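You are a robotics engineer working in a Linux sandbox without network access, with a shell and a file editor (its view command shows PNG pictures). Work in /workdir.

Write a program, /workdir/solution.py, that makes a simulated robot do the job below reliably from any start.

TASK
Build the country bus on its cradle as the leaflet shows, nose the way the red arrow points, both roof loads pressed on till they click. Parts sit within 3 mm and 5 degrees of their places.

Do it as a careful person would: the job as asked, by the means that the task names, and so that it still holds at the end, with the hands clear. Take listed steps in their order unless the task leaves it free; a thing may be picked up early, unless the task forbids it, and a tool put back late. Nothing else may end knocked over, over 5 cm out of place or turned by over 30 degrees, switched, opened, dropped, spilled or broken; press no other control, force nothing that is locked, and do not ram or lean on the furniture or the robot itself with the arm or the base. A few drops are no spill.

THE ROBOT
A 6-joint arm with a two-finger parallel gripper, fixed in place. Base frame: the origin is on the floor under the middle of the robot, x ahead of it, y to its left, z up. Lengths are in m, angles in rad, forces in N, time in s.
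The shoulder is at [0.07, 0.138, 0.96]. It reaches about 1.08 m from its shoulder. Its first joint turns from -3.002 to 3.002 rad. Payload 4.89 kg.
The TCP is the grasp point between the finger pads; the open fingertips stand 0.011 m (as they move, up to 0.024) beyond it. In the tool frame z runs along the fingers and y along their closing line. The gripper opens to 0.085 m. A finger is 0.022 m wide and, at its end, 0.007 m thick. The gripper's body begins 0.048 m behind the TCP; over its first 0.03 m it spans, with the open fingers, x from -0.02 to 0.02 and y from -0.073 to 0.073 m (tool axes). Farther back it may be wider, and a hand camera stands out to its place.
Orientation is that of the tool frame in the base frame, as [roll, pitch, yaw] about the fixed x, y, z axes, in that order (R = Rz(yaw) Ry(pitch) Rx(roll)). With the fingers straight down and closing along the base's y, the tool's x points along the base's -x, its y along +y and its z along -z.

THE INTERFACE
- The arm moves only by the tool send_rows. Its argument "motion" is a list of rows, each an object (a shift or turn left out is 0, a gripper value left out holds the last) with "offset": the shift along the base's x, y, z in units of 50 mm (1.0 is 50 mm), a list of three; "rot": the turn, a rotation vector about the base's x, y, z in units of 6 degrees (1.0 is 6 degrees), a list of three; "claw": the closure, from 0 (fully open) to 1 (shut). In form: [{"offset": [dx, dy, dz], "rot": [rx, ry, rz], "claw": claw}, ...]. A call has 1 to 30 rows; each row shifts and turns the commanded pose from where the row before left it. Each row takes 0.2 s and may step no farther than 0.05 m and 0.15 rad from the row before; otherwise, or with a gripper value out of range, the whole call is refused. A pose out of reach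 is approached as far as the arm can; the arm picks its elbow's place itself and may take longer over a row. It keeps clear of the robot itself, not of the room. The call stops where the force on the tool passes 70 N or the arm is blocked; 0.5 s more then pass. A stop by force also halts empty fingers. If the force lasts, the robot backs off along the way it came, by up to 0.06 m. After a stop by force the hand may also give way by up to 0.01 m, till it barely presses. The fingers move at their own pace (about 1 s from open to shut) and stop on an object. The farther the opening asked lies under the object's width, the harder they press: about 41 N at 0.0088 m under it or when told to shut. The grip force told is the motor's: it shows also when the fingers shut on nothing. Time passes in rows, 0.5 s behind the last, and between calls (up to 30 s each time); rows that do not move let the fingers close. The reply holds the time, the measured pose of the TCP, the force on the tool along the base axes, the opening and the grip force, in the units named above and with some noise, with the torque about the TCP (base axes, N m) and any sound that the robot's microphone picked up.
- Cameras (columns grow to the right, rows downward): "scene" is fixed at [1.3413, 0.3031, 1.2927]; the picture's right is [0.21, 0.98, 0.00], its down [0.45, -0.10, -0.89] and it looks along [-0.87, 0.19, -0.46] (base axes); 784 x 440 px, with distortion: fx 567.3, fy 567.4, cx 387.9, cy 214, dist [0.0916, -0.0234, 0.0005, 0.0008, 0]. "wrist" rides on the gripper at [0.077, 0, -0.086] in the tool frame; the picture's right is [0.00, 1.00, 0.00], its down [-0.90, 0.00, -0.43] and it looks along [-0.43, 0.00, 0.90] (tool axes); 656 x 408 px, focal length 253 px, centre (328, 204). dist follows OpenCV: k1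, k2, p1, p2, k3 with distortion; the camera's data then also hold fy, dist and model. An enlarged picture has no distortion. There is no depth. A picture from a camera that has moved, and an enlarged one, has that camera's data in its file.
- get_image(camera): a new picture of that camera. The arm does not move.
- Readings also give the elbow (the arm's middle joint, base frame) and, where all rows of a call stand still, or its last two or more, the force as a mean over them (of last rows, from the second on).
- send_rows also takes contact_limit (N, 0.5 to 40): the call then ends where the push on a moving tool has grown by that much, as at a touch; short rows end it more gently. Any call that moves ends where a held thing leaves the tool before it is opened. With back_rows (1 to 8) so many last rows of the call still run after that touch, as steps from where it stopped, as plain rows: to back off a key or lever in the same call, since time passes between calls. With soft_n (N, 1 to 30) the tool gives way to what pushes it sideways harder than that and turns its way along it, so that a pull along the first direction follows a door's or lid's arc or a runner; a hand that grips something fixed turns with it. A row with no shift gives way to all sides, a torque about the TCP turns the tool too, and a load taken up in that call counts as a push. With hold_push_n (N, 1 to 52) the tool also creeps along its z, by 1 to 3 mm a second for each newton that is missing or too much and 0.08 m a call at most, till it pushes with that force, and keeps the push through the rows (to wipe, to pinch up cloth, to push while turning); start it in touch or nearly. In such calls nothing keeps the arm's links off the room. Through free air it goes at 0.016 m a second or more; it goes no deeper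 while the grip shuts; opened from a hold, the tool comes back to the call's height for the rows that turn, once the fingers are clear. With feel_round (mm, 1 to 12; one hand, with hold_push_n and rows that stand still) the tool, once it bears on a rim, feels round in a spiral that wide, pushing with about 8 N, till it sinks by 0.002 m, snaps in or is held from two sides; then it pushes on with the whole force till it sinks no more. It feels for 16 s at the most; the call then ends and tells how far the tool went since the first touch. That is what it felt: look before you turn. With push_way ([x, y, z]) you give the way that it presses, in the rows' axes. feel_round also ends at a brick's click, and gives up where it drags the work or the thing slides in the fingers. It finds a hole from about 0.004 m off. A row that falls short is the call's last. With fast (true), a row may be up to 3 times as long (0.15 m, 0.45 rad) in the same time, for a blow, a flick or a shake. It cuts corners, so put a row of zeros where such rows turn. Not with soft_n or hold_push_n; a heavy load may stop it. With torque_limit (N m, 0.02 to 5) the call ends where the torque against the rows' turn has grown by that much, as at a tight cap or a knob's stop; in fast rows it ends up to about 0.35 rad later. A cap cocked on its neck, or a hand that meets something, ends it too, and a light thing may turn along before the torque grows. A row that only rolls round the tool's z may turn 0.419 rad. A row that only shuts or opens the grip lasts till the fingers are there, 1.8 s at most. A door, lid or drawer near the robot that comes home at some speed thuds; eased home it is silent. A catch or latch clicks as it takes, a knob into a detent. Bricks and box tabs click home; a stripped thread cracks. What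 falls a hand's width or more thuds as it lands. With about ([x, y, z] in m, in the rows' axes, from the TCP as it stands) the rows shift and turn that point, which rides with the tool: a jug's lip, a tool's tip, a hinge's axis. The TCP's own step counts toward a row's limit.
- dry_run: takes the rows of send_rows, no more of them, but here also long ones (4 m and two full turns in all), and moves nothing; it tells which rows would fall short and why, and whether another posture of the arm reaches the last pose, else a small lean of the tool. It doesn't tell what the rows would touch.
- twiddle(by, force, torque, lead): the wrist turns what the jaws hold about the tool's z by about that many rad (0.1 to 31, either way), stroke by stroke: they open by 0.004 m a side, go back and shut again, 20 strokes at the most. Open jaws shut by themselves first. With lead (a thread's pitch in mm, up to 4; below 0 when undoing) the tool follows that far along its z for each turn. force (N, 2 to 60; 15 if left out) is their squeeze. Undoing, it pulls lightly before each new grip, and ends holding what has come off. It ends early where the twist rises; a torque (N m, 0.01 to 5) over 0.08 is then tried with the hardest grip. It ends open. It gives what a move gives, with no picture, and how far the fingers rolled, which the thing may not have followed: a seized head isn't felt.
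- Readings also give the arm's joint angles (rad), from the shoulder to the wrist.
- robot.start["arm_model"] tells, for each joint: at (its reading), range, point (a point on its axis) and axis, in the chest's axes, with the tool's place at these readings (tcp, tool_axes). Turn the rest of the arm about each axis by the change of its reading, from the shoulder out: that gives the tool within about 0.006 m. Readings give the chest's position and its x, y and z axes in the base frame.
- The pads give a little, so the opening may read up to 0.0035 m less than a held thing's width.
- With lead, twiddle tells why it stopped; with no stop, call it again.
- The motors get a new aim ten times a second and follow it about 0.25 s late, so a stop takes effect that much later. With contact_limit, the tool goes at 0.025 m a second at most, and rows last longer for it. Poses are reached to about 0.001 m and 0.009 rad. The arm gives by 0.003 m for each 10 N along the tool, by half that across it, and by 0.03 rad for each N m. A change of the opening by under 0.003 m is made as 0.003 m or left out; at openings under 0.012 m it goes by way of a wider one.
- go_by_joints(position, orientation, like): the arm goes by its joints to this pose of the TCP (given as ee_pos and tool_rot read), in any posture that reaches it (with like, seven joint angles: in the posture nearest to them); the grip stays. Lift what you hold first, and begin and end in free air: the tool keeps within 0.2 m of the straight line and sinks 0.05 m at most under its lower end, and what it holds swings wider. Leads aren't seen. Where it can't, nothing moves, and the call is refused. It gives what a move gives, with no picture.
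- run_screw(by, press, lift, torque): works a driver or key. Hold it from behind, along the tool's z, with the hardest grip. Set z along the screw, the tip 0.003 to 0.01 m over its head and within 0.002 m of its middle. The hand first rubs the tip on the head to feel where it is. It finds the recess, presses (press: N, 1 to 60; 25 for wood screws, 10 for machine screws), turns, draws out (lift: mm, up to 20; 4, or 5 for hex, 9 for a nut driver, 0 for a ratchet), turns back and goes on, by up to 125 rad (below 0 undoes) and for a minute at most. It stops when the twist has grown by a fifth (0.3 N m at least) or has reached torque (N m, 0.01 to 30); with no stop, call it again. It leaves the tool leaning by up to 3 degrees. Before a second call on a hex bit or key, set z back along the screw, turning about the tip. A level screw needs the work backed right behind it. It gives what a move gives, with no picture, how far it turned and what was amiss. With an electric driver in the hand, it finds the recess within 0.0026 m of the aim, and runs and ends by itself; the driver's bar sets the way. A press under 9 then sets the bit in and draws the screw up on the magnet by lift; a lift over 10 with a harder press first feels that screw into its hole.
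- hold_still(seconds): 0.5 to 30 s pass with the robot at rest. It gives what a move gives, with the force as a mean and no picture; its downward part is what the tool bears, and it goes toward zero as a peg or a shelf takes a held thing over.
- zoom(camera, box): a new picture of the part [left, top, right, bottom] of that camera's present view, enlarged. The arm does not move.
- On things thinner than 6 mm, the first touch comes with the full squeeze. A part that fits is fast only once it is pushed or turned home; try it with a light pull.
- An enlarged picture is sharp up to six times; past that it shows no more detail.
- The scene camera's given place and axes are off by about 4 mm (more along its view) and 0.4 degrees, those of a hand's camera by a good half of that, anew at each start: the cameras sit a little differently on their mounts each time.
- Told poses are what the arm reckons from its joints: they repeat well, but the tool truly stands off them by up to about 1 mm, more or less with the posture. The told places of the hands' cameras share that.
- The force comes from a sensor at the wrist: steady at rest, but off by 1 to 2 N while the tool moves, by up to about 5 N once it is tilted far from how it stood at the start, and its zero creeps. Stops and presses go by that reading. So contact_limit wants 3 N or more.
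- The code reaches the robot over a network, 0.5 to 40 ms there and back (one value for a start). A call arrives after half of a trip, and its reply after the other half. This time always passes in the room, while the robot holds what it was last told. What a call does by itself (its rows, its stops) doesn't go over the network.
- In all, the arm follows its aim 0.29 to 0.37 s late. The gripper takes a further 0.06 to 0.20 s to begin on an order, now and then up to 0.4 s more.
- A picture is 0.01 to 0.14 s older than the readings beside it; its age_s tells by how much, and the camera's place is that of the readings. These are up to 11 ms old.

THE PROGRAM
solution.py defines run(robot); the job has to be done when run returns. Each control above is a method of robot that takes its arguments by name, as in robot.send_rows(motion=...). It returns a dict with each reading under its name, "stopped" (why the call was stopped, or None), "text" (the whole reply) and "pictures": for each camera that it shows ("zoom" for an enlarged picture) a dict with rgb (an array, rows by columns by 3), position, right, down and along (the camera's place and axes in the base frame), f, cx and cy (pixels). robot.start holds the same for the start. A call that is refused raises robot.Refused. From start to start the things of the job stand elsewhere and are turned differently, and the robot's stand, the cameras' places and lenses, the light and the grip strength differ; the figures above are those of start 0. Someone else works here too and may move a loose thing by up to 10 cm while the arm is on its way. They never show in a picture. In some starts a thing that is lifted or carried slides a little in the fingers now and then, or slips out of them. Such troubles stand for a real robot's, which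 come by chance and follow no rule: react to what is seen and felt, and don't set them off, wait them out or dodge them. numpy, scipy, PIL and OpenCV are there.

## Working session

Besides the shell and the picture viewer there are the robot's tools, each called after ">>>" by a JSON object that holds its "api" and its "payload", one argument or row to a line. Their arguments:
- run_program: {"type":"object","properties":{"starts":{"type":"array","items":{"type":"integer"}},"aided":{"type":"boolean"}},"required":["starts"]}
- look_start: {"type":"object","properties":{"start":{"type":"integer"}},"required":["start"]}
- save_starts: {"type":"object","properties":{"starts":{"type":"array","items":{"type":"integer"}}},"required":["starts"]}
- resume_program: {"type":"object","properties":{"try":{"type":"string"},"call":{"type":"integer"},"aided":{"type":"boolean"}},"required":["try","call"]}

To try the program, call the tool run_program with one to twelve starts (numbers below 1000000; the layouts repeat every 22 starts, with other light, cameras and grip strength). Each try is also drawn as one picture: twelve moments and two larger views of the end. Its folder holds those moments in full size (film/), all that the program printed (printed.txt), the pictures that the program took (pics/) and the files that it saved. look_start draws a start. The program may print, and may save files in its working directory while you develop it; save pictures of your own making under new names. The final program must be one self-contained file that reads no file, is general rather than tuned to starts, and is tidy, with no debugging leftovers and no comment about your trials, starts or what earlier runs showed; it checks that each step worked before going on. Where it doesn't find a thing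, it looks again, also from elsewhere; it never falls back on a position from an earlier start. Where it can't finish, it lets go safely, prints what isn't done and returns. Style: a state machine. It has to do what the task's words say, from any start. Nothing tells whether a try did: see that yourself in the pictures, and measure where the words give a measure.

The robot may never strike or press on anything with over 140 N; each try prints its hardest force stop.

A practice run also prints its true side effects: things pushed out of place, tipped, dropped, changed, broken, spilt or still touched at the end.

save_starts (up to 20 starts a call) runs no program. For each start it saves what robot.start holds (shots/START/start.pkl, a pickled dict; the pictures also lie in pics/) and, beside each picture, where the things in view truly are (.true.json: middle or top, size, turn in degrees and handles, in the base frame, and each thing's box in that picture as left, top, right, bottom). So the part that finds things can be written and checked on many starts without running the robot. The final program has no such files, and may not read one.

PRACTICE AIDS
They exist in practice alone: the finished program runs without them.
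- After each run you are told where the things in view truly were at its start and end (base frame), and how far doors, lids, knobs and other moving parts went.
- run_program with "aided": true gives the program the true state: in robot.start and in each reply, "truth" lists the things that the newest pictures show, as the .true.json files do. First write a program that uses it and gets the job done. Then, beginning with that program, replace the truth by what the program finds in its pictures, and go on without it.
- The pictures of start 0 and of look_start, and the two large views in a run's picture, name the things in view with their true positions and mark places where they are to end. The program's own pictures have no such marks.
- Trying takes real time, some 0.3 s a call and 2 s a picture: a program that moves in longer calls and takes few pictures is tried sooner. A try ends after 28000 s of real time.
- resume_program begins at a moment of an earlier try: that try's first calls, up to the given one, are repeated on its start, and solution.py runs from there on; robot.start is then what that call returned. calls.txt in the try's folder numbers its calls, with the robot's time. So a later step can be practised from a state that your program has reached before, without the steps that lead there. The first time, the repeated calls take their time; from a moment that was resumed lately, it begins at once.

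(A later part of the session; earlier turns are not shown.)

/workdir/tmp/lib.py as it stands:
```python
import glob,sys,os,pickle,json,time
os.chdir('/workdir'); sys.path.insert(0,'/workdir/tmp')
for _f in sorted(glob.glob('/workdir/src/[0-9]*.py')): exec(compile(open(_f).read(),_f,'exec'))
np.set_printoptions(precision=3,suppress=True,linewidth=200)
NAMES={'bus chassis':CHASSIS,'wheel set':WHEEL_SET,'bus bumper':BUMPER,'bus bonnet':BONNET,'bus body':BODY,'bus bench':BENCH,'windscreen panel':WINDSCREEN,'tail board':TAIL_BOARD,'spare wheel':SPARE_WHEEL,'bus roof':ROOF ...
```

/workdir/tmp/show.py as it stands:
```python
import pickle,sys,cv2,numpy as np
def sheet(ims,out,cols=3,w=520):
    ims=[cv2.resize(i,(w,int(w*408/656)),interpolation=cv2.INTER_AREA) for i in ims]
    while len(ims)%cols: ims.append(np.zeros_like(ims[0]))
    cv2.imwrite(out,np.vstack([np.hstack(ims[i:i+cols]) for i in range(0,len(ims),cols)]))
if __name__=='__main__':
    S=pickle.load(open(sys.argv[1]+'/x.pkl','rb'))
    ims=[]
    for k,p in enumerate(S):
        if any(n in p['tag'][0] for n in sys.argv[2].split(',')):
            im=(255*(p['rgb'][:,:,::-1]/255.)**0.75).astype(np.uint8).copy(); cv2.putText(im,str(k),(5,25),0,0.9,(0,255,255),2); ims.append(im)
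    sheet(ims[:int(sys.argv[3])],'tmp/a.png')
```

View /workdir/tmp/a.png

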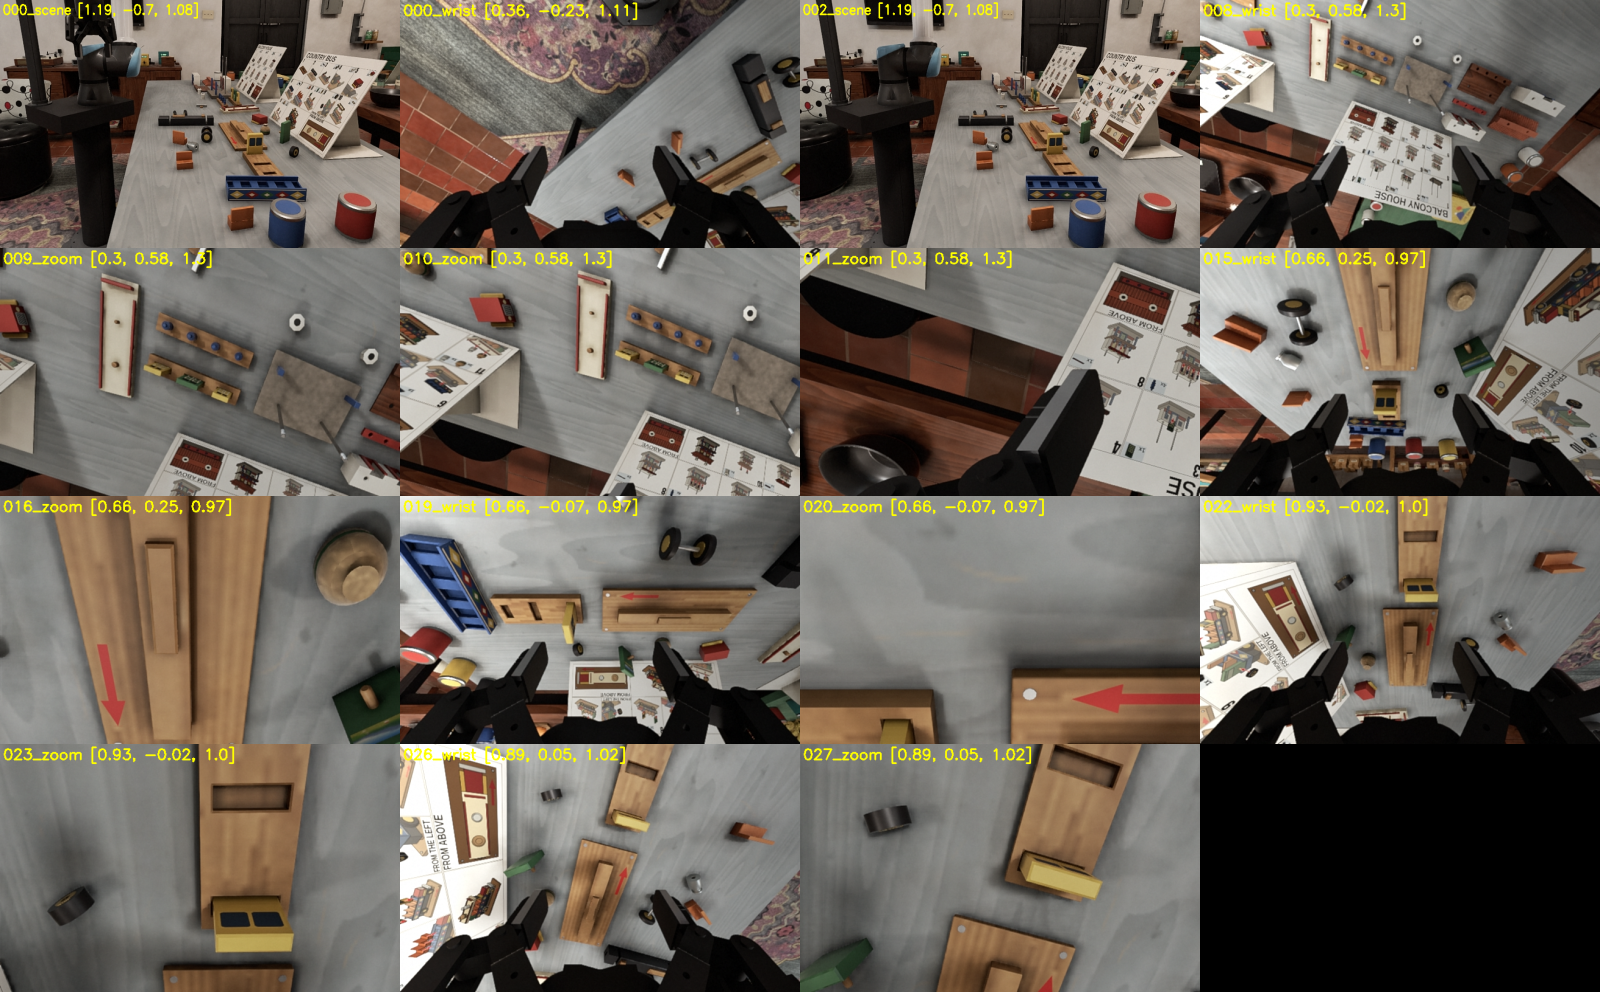

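```bash
cd /workdir && ls runs/033_start187/pics | grep png | head -40 | tr '\n' ' '; sed -n 110,290p src/35_finder.py; cat tmp/emu.py
```

```text
000_scene.png 000_wrist.png 002_scene.png 008_wrist.png 009_zoom.png 010_zoom.png 011_zoom.png 015_wrist.png 016_zoom.png 019_wrist.png 020_zoom.png 022_wrist.png 023_zoom.png 026_wrist.png 027_zoom.png 031_scene.png 035_wrist.png 036_zoom.png 037_zoom.png 038_zoom.png 043_wrist.png 044_zoom.png 045_zoom.png 046_zoom.png 048_zoom.png 051_wrist.png 052_zoom.png 054_wrist.png 055_zoom.png 058_wrist.png 059_zoom.png 061_wrist.png 062_zoom.png 065_wrist.png 067_wrist.png 068_zoom.png 069_zoom.png 070_zoom.png 071_zoom.png 072_zoom.png     if seen < 1 / 60:
        return 0.0
    clash = max((body.share_in(other) for other in others if other is not body), default=0.0)
    return edge_support(pictures, body, others) * colours * np.interp(clash - 0.15 * expected, [0.03, 0.07, 0.4], [1, 0.6, 0])


class Scanner:
    """Slides a kind's outline and colours over a coarse copy of a picture."""
    SLANTS, EDGE_WORTH = 8, 3 * MM

    def __init__(self, picture, kind, place, others):
        self.kind, self.pixel = kind, max(0.9 * MM, kind.model.radius / 60)
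        self.full, self.others = picture, others
        fine = picture.project(place)[1] / picture.f
        self.picture = picture.reduced(max(1.0, self.pixel / fine))
        self.pixel = max(self.pixel, fine)
        tints, free = self.picture.tints(), 1 - explained(self.picture, others)
        plain = likeness(tints, "table")
        layers = []
        for colour in kind.model.colours:
            like = likeness(tints, colour)
            layers.append(free * (like * (2 - plain) - 1) - 0.2 * (1 - free))
        gx, gy = self.picture.slopes()
        for angle in np.arange(self.SLANTS) * np.pi / self.SLANTS:
            c, s = np.cos(angle), np.sin(angle)
            response = np.maximum(np.linalg.norm(gx * c + gy * s, axis=2) - np.linalg.norm(gy * c - gx * s, axis=2), 0)
            layers.append(cv2.GaussianBlur(response ** 2 / (response ** 2 + 0.03 ** 2), (0, 0), 0.8) * 2 - 0.5)
        self.pad = int(kind.model.radius / self.pixel) + 30
        self.layers = np.pad(np.array(layers, np.float32), [(0, 0), (self.pad,) * 2, (self.pad,) * 2])

    def template(self, body):
        picture = self.picture
        points, colours, areas = facing_skin(picture, body, (), 130)
        edges, normals, rim = visible_edges(picture, body, (), 150)
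        slants = np.round(np.arctan2(normals[:, 1], normals[:, 0]) / np.pi * self.SLANTS).astype(int) % self.SLANTS
        length = max(1.0, len(body.model.edge_rows) / 2 / 150) * body.model.step
        pixels, depth = picture.project(np.vstack([points, edges]))
        return (pixels, np.r_[np.searchsorted(body.model.colours, colours), len(body.model.colours) + slants],
                np.r_[areas, np.where(rim, 1.0, 0.5) * length * self.EDGE_WORTH] / depth ** 2)

    def slide(self, T, reach, stride):
        """The best score of the pose within reach on its level, and the pose that has it."""
        body = Body(self.kind, T)
        pixels, layers, weights = self.template(body)
        steps = np.arange(-(reach / self.pixel // stride), reach / self.pixel // stride + 1).astype(int) * stride
        shifts = np.array(list(itertools.product(steps, steps)))
        _, height, width = self.layers.shape
        at = np.floor(pixels).astype(int) + self.pad
        spots = (layers * height * width + at @ [1, width])[:, None] + shifts @ [1, width]
        scores = weights @ self.layers.take(spots, mode="clip")
        middle = body.middle()
        there = self.picture.on_level(self.picture.project(middle)[0] + shifts[np.argmax(scores)], middle[2])
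        return scores.max(), shifted(T, there - middle)

    def search(self, poses, reach, step, keep=4):
        """The best few distinct poses near the given ones, which are a step of yaw apart."""
        stride = 2 if reach < 14 * self.pixel else 3
        best = []
        for _, T in sorted((self.slide(T, reach, stride) for T in poses), key=lambda item: -item[0]):
            if all(apart(self.kind, T, other)[1] > min(2.5 * step, 37 * DEG) for other in best):
                best.append(T)
            if len(best) == 2 * keep:
                break
        finer = [max((self.slide(spun(self.kind, T, share * step), 3.1 * self.pixel, 1)
                      for share in (-0.5, -0.25, 0, 0.25, 0.5)), key=lambda item: item[0]) for T in best]
        return sorted(finer, key=lambda item: -item[0])[:keep]

    def climb(self, best):
        """Turns a scored pose every way and moves it along the sight, in ever finer steps, while its score grows."""
        for step in np.repeat([12, 6, 3, 1.5], 2) * DEG:
            for move in range(4):
                T = best[1]
                sight = apply(T, self.kind.model.centre) - self.picture.camera()[:3, 3]
                tries = [spun(self.kind, T, s, T[:3, move]) if move < 3 else shifted(T, 0.3 * s * sight) for s in (-step, step)]
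                best = max([best] + [self.slide(T, 5.1 * self.pixel, 1) for T in tries], key=lambda item: item[0])
        return best

    def bodies(self, found, give):
        """The better of the scored poses as bodies that are fitted to the full picture."""
        bodies = [Body(self.kind, T) for score, T in found if score > max(0.0, 0.7 * found[0][0])]
        for body in bodies:
            fit([self.full], {body: give}, others=self.others, reach=2 * self.pixel)
            body.quality = quality([self.full], body, self.others)
        return bodies


def spun(kind, T, angle, axis=Z):
    """The pose turned about an axis through the thing's middle."""
    middle = apply(T, kind.model.centre)
    return pose(middle) @ pose(R=turn(axis * angle)) @ pose(-middle) @ T


def apart(kind, A, B):
    """The distance and the angle between two poses of a thing, its symmetries aside."""
    A = kind.twin_near(A, B)
    return norm(apply(A, kind.model.centre) - apply(B, kind.model.centre)), norm(difference(A, B)[3:])


def resting_poses(kind, place, level, step, rests=None):
    """The kind in each of its rests and at each step of yaw, with its middle over the place."""
    for rest in rests or kind.rests:
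        middle = apply(rest, kind.model.centre) * [1, 1, 0]
        T = shifted(rest, np.r_[place[:2], level] - middle)
        for angle in np.arange(0, 2 * np.pi - 1e-6, step):
            if angle and apart(kind, spun(kind, T, angle), T)[1] < 0.4 * step:
                break
            yield spun(kind, T, angle)


def tipping_axes(T):
    """Four level axes, along and across a thing that lies at T."""
    along = unit(T[:3, np.argmin(np.abs(T[2, :3]))] * [1, 1, 0])
    return [along, -along, np.cross(Z, along), np.cross(along, Z)]


def tipped(kind, T, angle, axis):
    """The thing tipped up out of its rest T, on one of its edges."""
    before, T = apply(T, kind.model.corners), spun(kind, T, angle, axis)
    after = apply(T, kind.model.corners)
    low = np.argmin(after[:, 2])
    return shifted(T, np.r_[before[low, :2], before[:, 2].min()] - after[low])


def leaning_poses(kind, rest, place, level):
    """The kind tipped out of that rest in all directions, with its middle over the place."""
    for flat in resting_poses(kind, place, level, 30 * DEG, [rest]):
        for axis, angle in itertools.product(tipping_axes(flat), (20, 40)):
            T = tipped(kind, flat, angle * DEG, axis)
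            if apart(kind, T, flat)[1] > 10 * DEG:
                yield shifted(T, (place - apply(T, kind.model.centre)) * [1, 1, 0])


def brinks(kind, rest):
    """Poses on an edge from which the thing falls into that rest, each with the height of the fall."""
    weight = kind.model.skin.mean(0)
    for axis in tipping_axes(rest):
        poses = [tipped(kind, rest, angle * DEG, axis) for angle in range(0, 91, 5)]
        heights = np.array([apply(T, weight)[2] for T in poses])
        steepest = np.argmax(np.r_[np.diff(heights), 0] <= 0.02 * MM) - 2
        for k in {steepest, 2 * steepest // 3}:
            if k > 1:
                yield poses[k], heights[k] - heights[0]


FREE = leeway(4 * MM, 8 * DEG)
ON_LEVEL = leeway([4 * MM, 4 * MM, 0.4 * MM], [0.5 * DEG, 0.5 * DEG, 8 * DEG])


def recognise(picture, kind, place, levels, others, give=ON_LEVEL):
    """Likely bodies of the kind that rest on one of the levels near the place."""
    step = (15 if kind.model.radius < 60 * MM else 7.5) * DEG
    scanner = Scanner(picture, kind, place, others)
    pixel = picture.project(place)[0]
    poses = [T for level in levels for T in resting_poses(kind, picture.on_level(pixel, level + 15 * MM), level, step)]
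    found = scanner.search(poses, 8 * MM + 0.4 * kind.model.radius, step)
    return scanner.bodies(found, give)


def recognise_leaning(picture, kind, place, levels, others):
    """The like for a thing that leans on something."""
    scanner, pixel, found = Scanner(picture, kind, place, others), picture.project(place)[0], []
    levels = np.linspace(min(levels), max(levels), int(np.ptp(levels) / (35 * MM)) + 1)
    for rest in kind.rests:
        poses = [T for level in levels for T in leaning_poses(kind, rest, picture.on_level(pixel, level + 15 * MM), level)]
        found += map(scanner.climb, scanner.search(poses, 8 * MM + 0.4 * kind.model.radius, 30 * DEG, 3))
    return scanner.bodies(sorted(found, key=lambda item: -item[0])[:6], FREE)
exec(open('/workdir/tmp/lib.py').read())
from show import sheet
RUNS=sorted(glob.glob('runs/01[12]_start*'))
G=pickle.load(open('tmp/gt.pkl','rb')); K={k.name:k for k in KIT+[RACK,CRADLE]}
def load(run):
    D=pickle.load(open(run+'/x.pkl','rb')); mount=G[run][0].copy(); shots=[]
    for d in D[1:]:
        s=Shot(mount,[Body(HandShape.at(d['opening']),d['T'])]); s.T=d['T']; s.wide=Picture(d['wide'],s); s.raw=d['wide']; s.big=None
        if d['tiles']:
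            t=[]
            for b,p in d['tiles']:
                w=d['wide']['rgb'][int(b[1]):int(b[3]),int(b[0]):int(b[2])]
                t.append((p['rgb']*(w.reshape(-1,3).mean(0)/p['rgb'].reshape(-1,3).mean(0))).clip(0,255).astype(np.uint8))
            s.big=np.vstack([np.hstack(t[:3]),np.hstack(t[3:])])
        shots.append(s)
    return D,shots,[Body(K[n],T) for n,T in G[run][1]]
def ezoom(s,place,half):
    px,z=s.wide.project(place); h=max(half*s.wide.f/z,34)*3; w=h*1.3
    l,t=int(max(0,px[0]*3-w)),int(max(0,px[1]*3-h)); r,b=int(min(1968,px[0]*3+w)),int(min(816,px[1]*3+h))
    p=Picture(dict(s.raw,rgb=s.big[t:b,l:r],f=760.,cx=984.-l,cy=612.-t),s); p.grey=s.wide.grey; return p
def overlay(pic,bodies,others=(),flip=False):
    im=(255*(pic.rgb[:,:,::-1]/255.)**0.75).astype(np.uint8).copy()
    for b in bodies:
        m=Match(pic,b,others,MM)
        if not m.count: continue
        for u,f in zip(pic.project(m.points)[0]-0.5,m.found()): cv2.circle(im,tuple(int(round(a*8)) for a in u),7,(0,255,0) if f>0.4 else (0,0,255),-1,cv2.LINE_AA,3)
    return im[::-1,::-1].copy() if flip else im
```

```bash
cd /workdir && ls && wc -l src/*.py && cat src/70_eyes.py
```

```text
__pycache__
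build.sh
dev.py
pics
runs
shots
solution.py
src
start0
tmp
   321 src/10_geometry.py
   193 src/20_models.py
    39 src/25_hand.py
   290 src/30_vision.py
   275 src/35_finder.py
    28 src/37_stereo.py
   166 src/40_arm.py
   344 src/50_planner.py
   149 src/60_world.py
   295 src/70_eyes.py
   494 src/80_job.py
  2594 total


# ---------------------------------------------------------------- looking

CERTAIN, SURE, LIKELY, DOUBTFUL = 0.62, 0.5, 0.36, 0.22
FROM_ABOVE = TALLEST + 0.17
TABLE_HEIGHTS = np.arange(0.55, 0.95, 0.025)
SURVEY_STATIONS = [(0.36, -0.16), (0.03, -0.16), (-0.3, -0.16), (-0.3, 0.14), (0.03, 0.14), (0.36, 0.14)]
UPRIGHT = leeway(20 * MM, [0.05 * DEG, 0.05 * DEG, 5 * DEG])
IN_SEAT = leeway([0.7 * MM, 0.7 * MM, 0.25 * MM], 0.6 * DEG)
ARM_ERROR = leeway(0.2 * MM, 0.04 * DEG)


def in_fingers(tool, slide, swing):
    """The leeway of a thing that can slide and swing between the pads."""
    return leeway([slide, 0.5 * MM, slide], [0.4 * DEG, swing, 0.4 * DEG], tool)


def slants(R, slope, ways=(X, Y, -X, -Y)):
    """Directions of sight that go down at that slope, along the given ways in the axes R."""
    return [unit(slope * unit(R[:3, :3] @ way * [1, 1, 0]) - Z) for way in ways]


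def open_views(body, others, ways):
    """Those directions of sight from which the others hide least of the body."""
    skin, normals, shares = apply(body.T, body.model.skin[::5]), body.model.skin_normals[::5] @ body.T[:3, :3].T, []
    for way in ways:
        points = skin[normals @ way < 0]
        hidden = [hidden_by(other.model.solids, other.T, body.middle() - 0.2 * way, points) for other in others
                  if norm(other.middle() - body.middle()) < other.model.radius + 0.15]
        shares.append(1 - np.mean(np.any(hidden, 0)))
    return [way for way, share in zip(ways, shares) if share >= 0.8 * max(shares)]


def best_of(bodies):
    return max(bodies, key=lambda body: body.quality, default=Body(CRADLE, np.eye(4)))


def cradle_in(picture, enlarge=None):
    """The likeliest cradle in a picture, at any table height."""
    found = []
    for place in leads(picture, CRADLE, 1 - explained(picture, ()), TABLE_HEIGHTS.mean())[:6]:
        if norm(place[:2]) < 1.3:
            closer = enlarge(picture, place[None], 1.5 * CRADLE.model.radius) if enlarge else picture
            found += recognise(closer, CRADLE, place, TABLE_HEIGHTS, (), UPRIGHT)
    return best_of(found)


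class Eyes:
    """Takes the hand's camera where it is needed, and keeps the world's bodies true to its pictures."""

    def __init__(self, arm, world):
        self.arm, self.world, self.hunches, self.last_look = arm, world, [], None

    def look_at(self, target, distance, wanted=(-Z,), size=None, **options):
        arm, obstacles = self.arm, self.world.obstacles()
        T = viewpoint(obstacles, arm.T, arm.opening, target, distance, wanted, size or distance, **options)
        path = transit(obstacles, arm.T, T, arm.opening)
        with contextlib.suppress(NoWay):
            arm.go(path)
        return arm.picture()

    def locate_cradle(self):
        """Looks down from high up: where the fixed camera has the cradle, and else all round the robot."""
        arm, chain = self.arm, self.arm.chain
        high = chain.base[2] + 0.25
        arm.go([shifted(arm.T, Z * (high - arm.T[2, 3]))])
        for sweep in np.array([0, 50, 100, 150, -50, -100, -150]) * DEG:
            hint, places = cradle_in(arm.scene_picture()), [chain.base + 0.6 * turn(Z * sweep) @ X]
            for place in ([hint.middle()] if hint.quality > DOUBTFUL else []) + places:
                out = (place - chain.base) * [1, 1, 0]
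                at = chain.base + unit(out) * np.clip(norm(out), 0.45, 0.7)
                with contextlib.suppress(NoWay):
                    arm.go(chain.arc(arm.T, pose(np.r_[at[:2], high], turn(Z * np.arctan2(out[1], out[0])) @ DOWN)))
                picture = arm.picture()
                cradle = cradle_in(picture, arm.enlarge)
                if cradle.quality > LIKELY:
                    arm.cast = picture.shot.cast
                    return cradle
        return None

    def calibrate(self, distance):
        """Measures the cradle, and the camera's place on the hand, from four sides."""
        cradle, pictures = self.world.cradle, []
        for way in slants(cradle.T, 0.5):
            wide = self.look_at(cradle.middle(), distance, [way], 0.05)
            pictures.append(self.arm.enlarge(wide, cradle.cloud(), 15 * MM))
        for reach in (8 * MM, 2 * MM):
            fit(pictures, {cradle: UPRIGHT}, others=self.world.bodies, reach=reach, slip=leeway(0.3 * MM, 0.03 * DEG),
                mount=leeway(4 * MM, 0.3 * DEG))
        rivals = [cradle, Body(CRADLE, spun(CRADLE, cradle.T, np.pi))]
        for rival in rivals:
            rival.quality = quality(pictures, rival, self.world.others(cradle))
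        cradle.T = best_of(rivals).T
        if best_of(rivals).quality < LIKELY:
            raise Trouble("the cradle is not clear in the pictures")

    def survey(self):
        """Maps the table round the cradle from pairs of pictures, and recognises what lies there."""
        arm, world = self.arm, self.world
        for station in SURVEY_STATIONS:
            first = self.look_at(apply(world.cradle.T, np.r_[station, 0]), 0.425, lengthwise=world.cradle.T[:3, 0])
            aside = arm.T[:3, :2] @ [20 * MM, 35 * MM] * [1, 1, 0]
            arm.go([max((shifted(arm.T, s * aside) for s in (-1, 1)), key=lambda T: arm.chain.solve(T)[1])])
            second = arm.picture()
            world.add_relief(stereo_points(first, second, world.table))
            self.search(second, [RACK] + KIT)

    def search(self, wide, kinds, leaning=False):
        """Follows the picture's leads to the missing things of these kinds."""
        world, eye, tall = self.world, wide.camera()[:3, 3], self.world.tall_clutter()
        for kind in filter(world.lacks, kinds):
            for seat in world.open_seats(kind):
                colours, seen = colour_support([wide], seat, world.bodies)
                if colours > 0.5 and seen > 0.05:
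                    picture = self.arm.enlarge(wide, seat.cloud(), 15 * MM)
                    fit([picture], {seat: FREE}, others=world.bodies, reach=3 * MM)
                    seat.quality = quality([picture], seat, world.bodies, True)
                    self.note(seat)
            places = [place for place in leads(wide, kind, 1 - explained(wide, world.bodies), world.table)
                      if world.in_work_area(place) and norm(place - eye) < 1.6 * (eye[2] - world.table)
                      and in_sight(wide, place + 0.7 * kind.model.radius * np.array([X, Y, -X, -Y]), ()).sum() > 2
                      and tall.query(np.linspace(eye, place, 60))[0].min() > 13 * MM]
            for place in places[:kind.count + 4]:
                if world.lacks(kind):
                    picture = self.arm.enlarge(wide, place[None], 1.4 * kind.model.radius + 12 * MM)
                    levels = world.levels(place, eye)
                    body = best_of(recognise(picture, kind, place, levels, world.bodies))
                    if leaning and body.quality < SURE:
                        body = best_of([body] + recognise_leaning(picture, kind, place, levels, world.bodies))
                        body.quality = min(body.quality, SURE)
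                    self.note(body)

    def is_new(self, body):
        """Whether a body of that kind is missing, and this is none of the known ones."""
        return self.world.lacks(body.kind) and not any(body.cuts(other) for other in self.world.bodies if other.kind is body.kind)

    def note(self, body):
        """Takes a certain sighting as a fact and a doubtful one as a hunch."""
        if body.quality > CERTAIN and self.is_new(body):
            self.world.add(body)
        elif body.quality > DOUBTFUL:
            self.hunches.append(body)

    def follow_hunches(self, kind):
        """Inspects the likeliest of the doubtful sightings of that kind; those among strange things from high up."""
        world = self.world
        hunches = sorted((body for body in self.hunches if body.kind is kind), key=lambda body: -body.quality)
        self.hunches = [body for body in self.hunches if body.kind is not kind]
        for _ in range(3):
            hunches = list(filter(self.is_new, hunches))
            if hunches:
                body = hunches[0]
                hunches = [other for other in hunches if norm(other.middle() - body.middle()) > 20 * MM]
                crowded = cKDTree(world.clutter()).query(body.middle())[0] < 80 * MM
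                if self.inspect(body, FROM_ABOVE if crowded else None) \
                        and (body.quality > SURE or world.tall_clutter().query(body.middle())[0] > 40 * MM):
                    world.add(body)

    def track_down(self, kind, everywhere):
        """Looks for the missing things of a kind: near where one was lost, and then all over."""
        world, views = self.world, []
        if kind in world.lost:
            place = np.r_[world.lost.pop(kind)[:2], world.table]
            views += [(place, 0.3, -Z)] + [(place, 0.3, way) for way in slants(world.cradle.T, 0.6, (Y, X, -X))]
        for way in [-Z] + slants(world.cradle.T, 0.5, (Y, X, -X)) if everywhere else ():
            views += [(apply(world.cradle.T, np.r_[station, 0]), 0.36, way) for station in SURVEY_STATIONS]
        self.follow_hunches(kind)
        for count, (place, distance, way) in enumerate(views):
            if world.lacks(kind):
                with contextlib.suppress(NoWay):
                    self.search(self.look_at(place, distance, [way]), [kind], leaning=count > 0)
                    self.follow_hunches(kind)

    def inspect(self, body, distance=None):
        """Looks at a body, closely unless a distance is given, and corrects its pose; tells whether it is there.

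        A body that does not show well as lying flat gets a second look from another side.
        """
        kind, world, pictures = body.kind, self.world, []
        others, rivals = world.others(body), [Body(kind, body.T)]
        rivals += [seat for seat in world.open_seats(kind) if norm(seat.middle() - body.middle()) < kind.model.radius + 10 * MM]
        wanted = slants(body.T, 0.7, kind.telling) if kind.telling else slants(world.cradle.T, 0.5)
        for give, enough in ((ON_LEVEL, CERTAIN), (FREE, LIKELY)):
            try:
                self.last_look = self.look_at(body.middle(), distance or 0.17 + 0.8 * kind.model.radius,
                                              open_views(body, others, wanted), kind.model.radius + 10 * MM)
            except NoWay:
                break
            pictures.append(self.arm.enlarge(self.last_look, body.cloud(), 20 * MM))
            levels = world.levels(body.middle(), self.last_look.camera()[:3, 3], body)
            rivals += recognise(pictures[-1], kind, body.middle(), levels, others)
            if give is FREE and best_of(rivals).quality < SURE:
                rivals += recognise_leaning(pictures[-1], kind, body.middle(), levels, others)
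            for rival in rivals:
                fit(pictures, {rival: give}, others=others, reach=2 * MM if give is ON_LEVEL else 4 * MM)
                sunk = rival.cloud()[:, 2].min() < world.table - 4 * MM
                rival.quality = quality(pictures, rival, others, body in world.bodies) * (0.6 if sunk else 1)
            best = best_of(rivals)
            if best.quality > enough and (give is FREE or self.lies_flat(best, levels)):
                body.T, body.quality = best.T, best.quality
                return True
            if colour_support(pictures, best, others)[0] < 0.35:
                break
            sight = unit(body.middle() - self.last_look.camera()[:3, 3])
            wanted = [way for way in slants(world.cradle.T, 0.6, [T[:3, 0] for T in turns(Z, 8)])
                      if np.cos(55 * DEG) < way @ sight < np.cos(30 * DEG)] or wanted
        return False

    def confirm(self, body):
        """Inspects a loose body; one that is not there is looked for round about. Tells whether it was there."""
        there = self.inspect(body)
        if not there:
            self.world.forget(body)
            self.track_down(body.kind, everywhere=False)
        return there

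    @staticmethod
    def lies_flat(body, levels):
        """Whether the body is in one of its rests on one of the levels."""
        ups = np.array([rest[2, :3] @ body.kind.twins[:, :3, :3] for rest in body.kind.rests]).reshape(-1, 3)
        upright = (ups @ body.T[2, :3]).max() > np.cos((8 if len(body.kind.twins) >= ROUND else 2) * DEG)
        return upright and np.abs(np.array(levels) - body.cloud()[:, 2].min()).min() < 1.5 * MM

    def missed(self):
        """The loose bodies that the last close look should have shown, and did not."""
        world, eye, clutter = self.world, self.last_look.camera()[:3, 3], cKDTree(self.world.clutter())
        near = [body for body in world.loose() if norm(body.middle() - eye) < 0.4
                and clutter.query(np.linspace(eye, body.middle(), 40))[0].min() > 15 * MM + body.model.radius / 2]
        supports = {body: colour_support([self.last_look], body, world.bodies) for body in near}
        return [body for body, (colours, seen) in supports.items() if seen > 0.12 and colours < 0.3]

    def register(self, pictures, without=None, give=IN_SEAT):
        """Sets the pictures' standpoints by the cradle; returns the built parts' poses as they show."""
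        world = self.world
        copies = {body: Body(body.kind, body.T) for body in world.built[1:] if body is not without}
        rest = [body for body in world.bodies if body not in copies]
        fit(pictures, dict.fromkeys(copies.values(), give), [world.cradle], rest, 1.5 * MM, ARM_ERROR)
        return {body: copy.T for body, copy in copies.items()}

    def look_from_here(self, body):
        """A picture from where the arm stands, its part that shows the body, and the built parts' poses."""
        wide = self.arm.picture()
        picture = self.arm.enlarge(wide, body.cloud(), 18 * MM)
        return wide, picture, self.register([wide, picture], body)

    def measure(self, body):
        """Fits a body that has just been put in its seat."""
        picture = self.look_from_here(body)[1]
        fit([picture], {body: leeway(0.7 * MM, DEG)}, others=self.world.bodies, reach=2 * MM)
        body.quality = quality([picture], body, self.world.bodies, True)

    def measure_held(self, body, gripped, slides):
        """Fits the body in the fingers, from where it was last seen and from where it was gripped.

        It may have slid in one of the given directions; any other shift or a swing has to show much better.
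        """
        tool, others = self.arm.T, self.world.others(body)
        wide, picture, built = self.look_from_here(body)

        def rival(start, oddness, view=picture):
            moved, loosely = Body(body.kind, start), oddness > 0.1
            give = in_fingers(tool, 3 * MM, 6 * DEG) if loosely else in_fingers(tool, 0.4 * MM, 0.6 * DEG)
            fit([view], {moved: give}, others=others, reach=(3.5 if loosely else 1.5) * MM)
            moved.quality = quality([view], moved, others, True)
            strayed = 0.0 if loosely else norm(moved.middle() - apply(start, body.model.centre))
            return moved.quality - oddness - 0.04 * strayed / MM, moved

        rivals = [rival(gripped, 0.0), rival(body.T, 0.03)]
        rivals += [rival(shifted(gripped, way * length * MM), 0.03) for way in slides for length in (2, 3.5, 5, 7, 9, 12, 15)]
        if max(merit for merit, _ in rivals) < 0.65:
            rivals += [rival(shifted(gripped, (tool @ T)[:3, 0] * length * MM), 0.12) for T in turns(Y, 8) for length in (4, 9)]
        for view, swings in ((picture, (5, 13)), (wide, (25, 40, 60, 85))):
            if max(merit for merit, _ in rivals) < LIKELY:
                swung = [tool @ pose(R=turn(side * Y * swing * DEG)) @ inverse(tool) @ gripped
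                         for swing in swings for side in (-1, 1)]
                rivals += [rival(shifted(T, slides[-1] * length * MM), 0.2, view) for T in swung for length in (0, 7)]
        best = max(rivals, key=lambda item: item[0])[1]
        body.T, body.quality = best.T, best.quality
        return built

    def look_over_bus(self):
        """Looks at the bus from several sides; returns each built part that is in sight, with how it shows."""
        world, pictures, shown = self.world, [], []
        middle, cloud = apply(world.cradle.T, 70 * MM * Z), np.vstack([body.cloud() for body in world.built])
        side = Y * np.sign(world.cradle.T[:3, 1] @ (middle - self.arm.chain.base))
        for way in slants(world.cradle.T, 1.0, (side - X, side, side + X)) + slants(world.cradle.T, 1.4, [X]):
            with contextlib.suppress(NoWay):
                pictures.append(self.arm.enlarge(self.look_at(middle, 0.27, [way], 0.14), cloud, 5 * MM))
        for body, T in self.register(pictures, give=leeway(1.5 * MM, 2 * DEG)).items():
            sight = Body(body.kind, T)
            sight.quality = quality(pictures, sight, world.others(body), True)
            if colour_support(pictures, sight, world.others(body))[1] > 0.1:
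                shown.append((body, sight))
        return shown
```

```bash
cd /workdir; cat tmp/pl.py; cat tmp/tr.sh; cat tmp/sh.py
```

```text
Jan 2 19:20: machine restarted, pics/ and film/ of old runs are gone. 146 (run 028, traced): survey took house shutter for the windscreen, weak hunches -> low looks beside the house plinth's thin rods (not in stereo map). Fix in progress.
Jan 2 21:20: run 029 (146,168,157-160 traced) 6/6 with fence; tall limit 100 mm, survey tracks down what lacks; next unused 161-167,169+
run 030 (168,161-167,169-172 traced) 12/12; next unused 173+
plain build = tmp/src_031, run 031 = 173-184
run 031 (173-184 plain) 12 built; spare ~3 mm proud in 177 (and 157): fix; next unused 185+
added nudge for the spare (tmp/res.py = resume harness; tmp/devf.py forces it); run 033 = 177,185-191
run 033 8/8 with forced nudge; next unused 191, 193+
exec(open('/workdir/tmp/lib.py').read())
KN={k.name:k for k in KIT+[CRADLE,RACK]}
class _R:
    Refused=KeyError
def job_of(f):
    d=pickle.load(open(f,'rb')); r=pickle.load(open(os.path.dirname(f)+'/relief.pkl','rb'))
    rb=_R(); rb.start=r['start']; j=Job(rb); w=j.world=World(j.arm.chain); j.eyes=Eyes(j.arm,w)
    w.bodies=[Body(KN[n],T) for n,T,q in d['bodies']]; w.built=[w.bodies[i] for i in d['built']]; w.cradle=w.bodies[0]
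    w.relief=r['relief'].astype(float); w.ground=d['ground'].astype(float); w.headroom=0
    j.arm.T,j.arm.opening=d['T'],d['opening']; j.failures=d['failures']
    for s,i in zip(j.steps,d['steps']): s.body=None if i is None else w.bodies[i]
    j.step=j.steps[d['step'].index(True)]; j.body=w.bodies[d['body']]
    return j
def topview(j,extra=(),name='tmp/a.png',S=900):
    w=j.world; im=np.full((int(1.25*S),int(1.5*S),3),255,np.uint8)
    px=lambda p:(int((p[0]+0.35)*S),int((1.1-p[1])*S))
    for p in w.clutter(): cv2.circle(im,px(p),2,(200,200,200) if p[2]<w.table+.08 else (90,90,90),-1)
    for b in w.bodies:
        for p in b.cloud()[::3]: cv2.circle(im,px(p),1,(0,0,255) if b is j.body else (0,150,0) if b in w.built else (200,100,0),-1)
    cv2.circle(im,px(w.chain.base),8,(0,0,0),2)
    for p in extra: cv2.circle(im,px(p),6,(255,0,255),2)
    cv2.imwrite(name,im[:int(1.15*S)])
def rd(f,shot): return Picture(dict(json.load(open(f)),rgb=cv2.imread(f[:-4]+'png')[:,:,::-1]),shot)
def num(f): return int(os.path.basename(f).split('_')[0])
def zoom_of(run,n,mount,opening=.02):
    ws=sorted([g for g in glob.glob(run+'/pics/*_wrist.json') if num(g)<=n],key=num)[-1]
    w=rd(ws,Shot(mount)); w.shot.hand=[Body(HandShape.at(opening),w.told@inverse(LENS))]
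    p=rd(glob.glob(f'{run}/pics/{n:03d}_zoom.json')[0],w.shot); c=[w.project(p.camera()[:3,3]+p.rays(x))[0] for x in (np.zeros(2),p.size)]
    l,t,r,b=np.round(np.r_[c[0],c[1]]).astype(int).clip(0)
    p.grey=w.grey*p.rgb.mean((0,1))/w.rgb[t:b,l:r].mean((0,1)); return w,p
def overlay(pic,bodies,others=(),flip=True):
    im=(255*(pic.rgb[:,:,::-1]/255.)**0.75).astype(np.uint8).copy()
    for b in bodies:
        m=Match(pic,b,others,MM)
        if not m.count: continue
        for u,f in zip(pic.project(m.points)[0]-0.5,m.found()): cv2.circle(im,tuple(int(round(a*8)) for a in u),9,(0,255,0) if f>0.4 else (0,0,255),-1,cv2.LINE_AA,3)
    return im[::-1,::-1].copy() if flip else im
from show import sheet
#!/bin/bash
# troubles and their surroundings, compact
grep -E "TROUBLE|forget|track_down|False|make_room|drag|divert|lower|seat=False|is in place|nowhere|snug|injected|left the" $1/log.txt | grep -vE "^(carry|pick|align|insert|drag|snug):|carry TROUBLE the arm stopped" | sed -E 's/cpu [0-9.]+ ?//; s/ +/ /g; s/ None F.*//; s/^The (.*) is in place./  OK \1/; s/the held thing left the tool/DROP/' | cut -c1-${2:-120} | awk '{k=$0; gsub(/[-0-9.\[\]# ]/,"",k); c[k]++; if (c[k]<=4 || k ~ /OK/) print}'
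import sys,cv2,glob
sys.path.insert(0,'/workdir/tmp')
from show import sheet
d=sys.argv[1]; ims=[]
for n in sys.argv[2].split(','):
    f=sorted(glob.glob(f'{d}/ov/{int(n):04d}_*'))[0]; im=cv2.imread(f); cv2.putText(im,n,(5,25),0,0.9,(0,255,255),2); ims.append(im)
sheet(ims,'/workdir/tmp/a.png',int(sys.argv[3]) if len(sys.argv)>3 else 3,int(sys.argv[4]) if len(sys.argv)>4 else 520)
```

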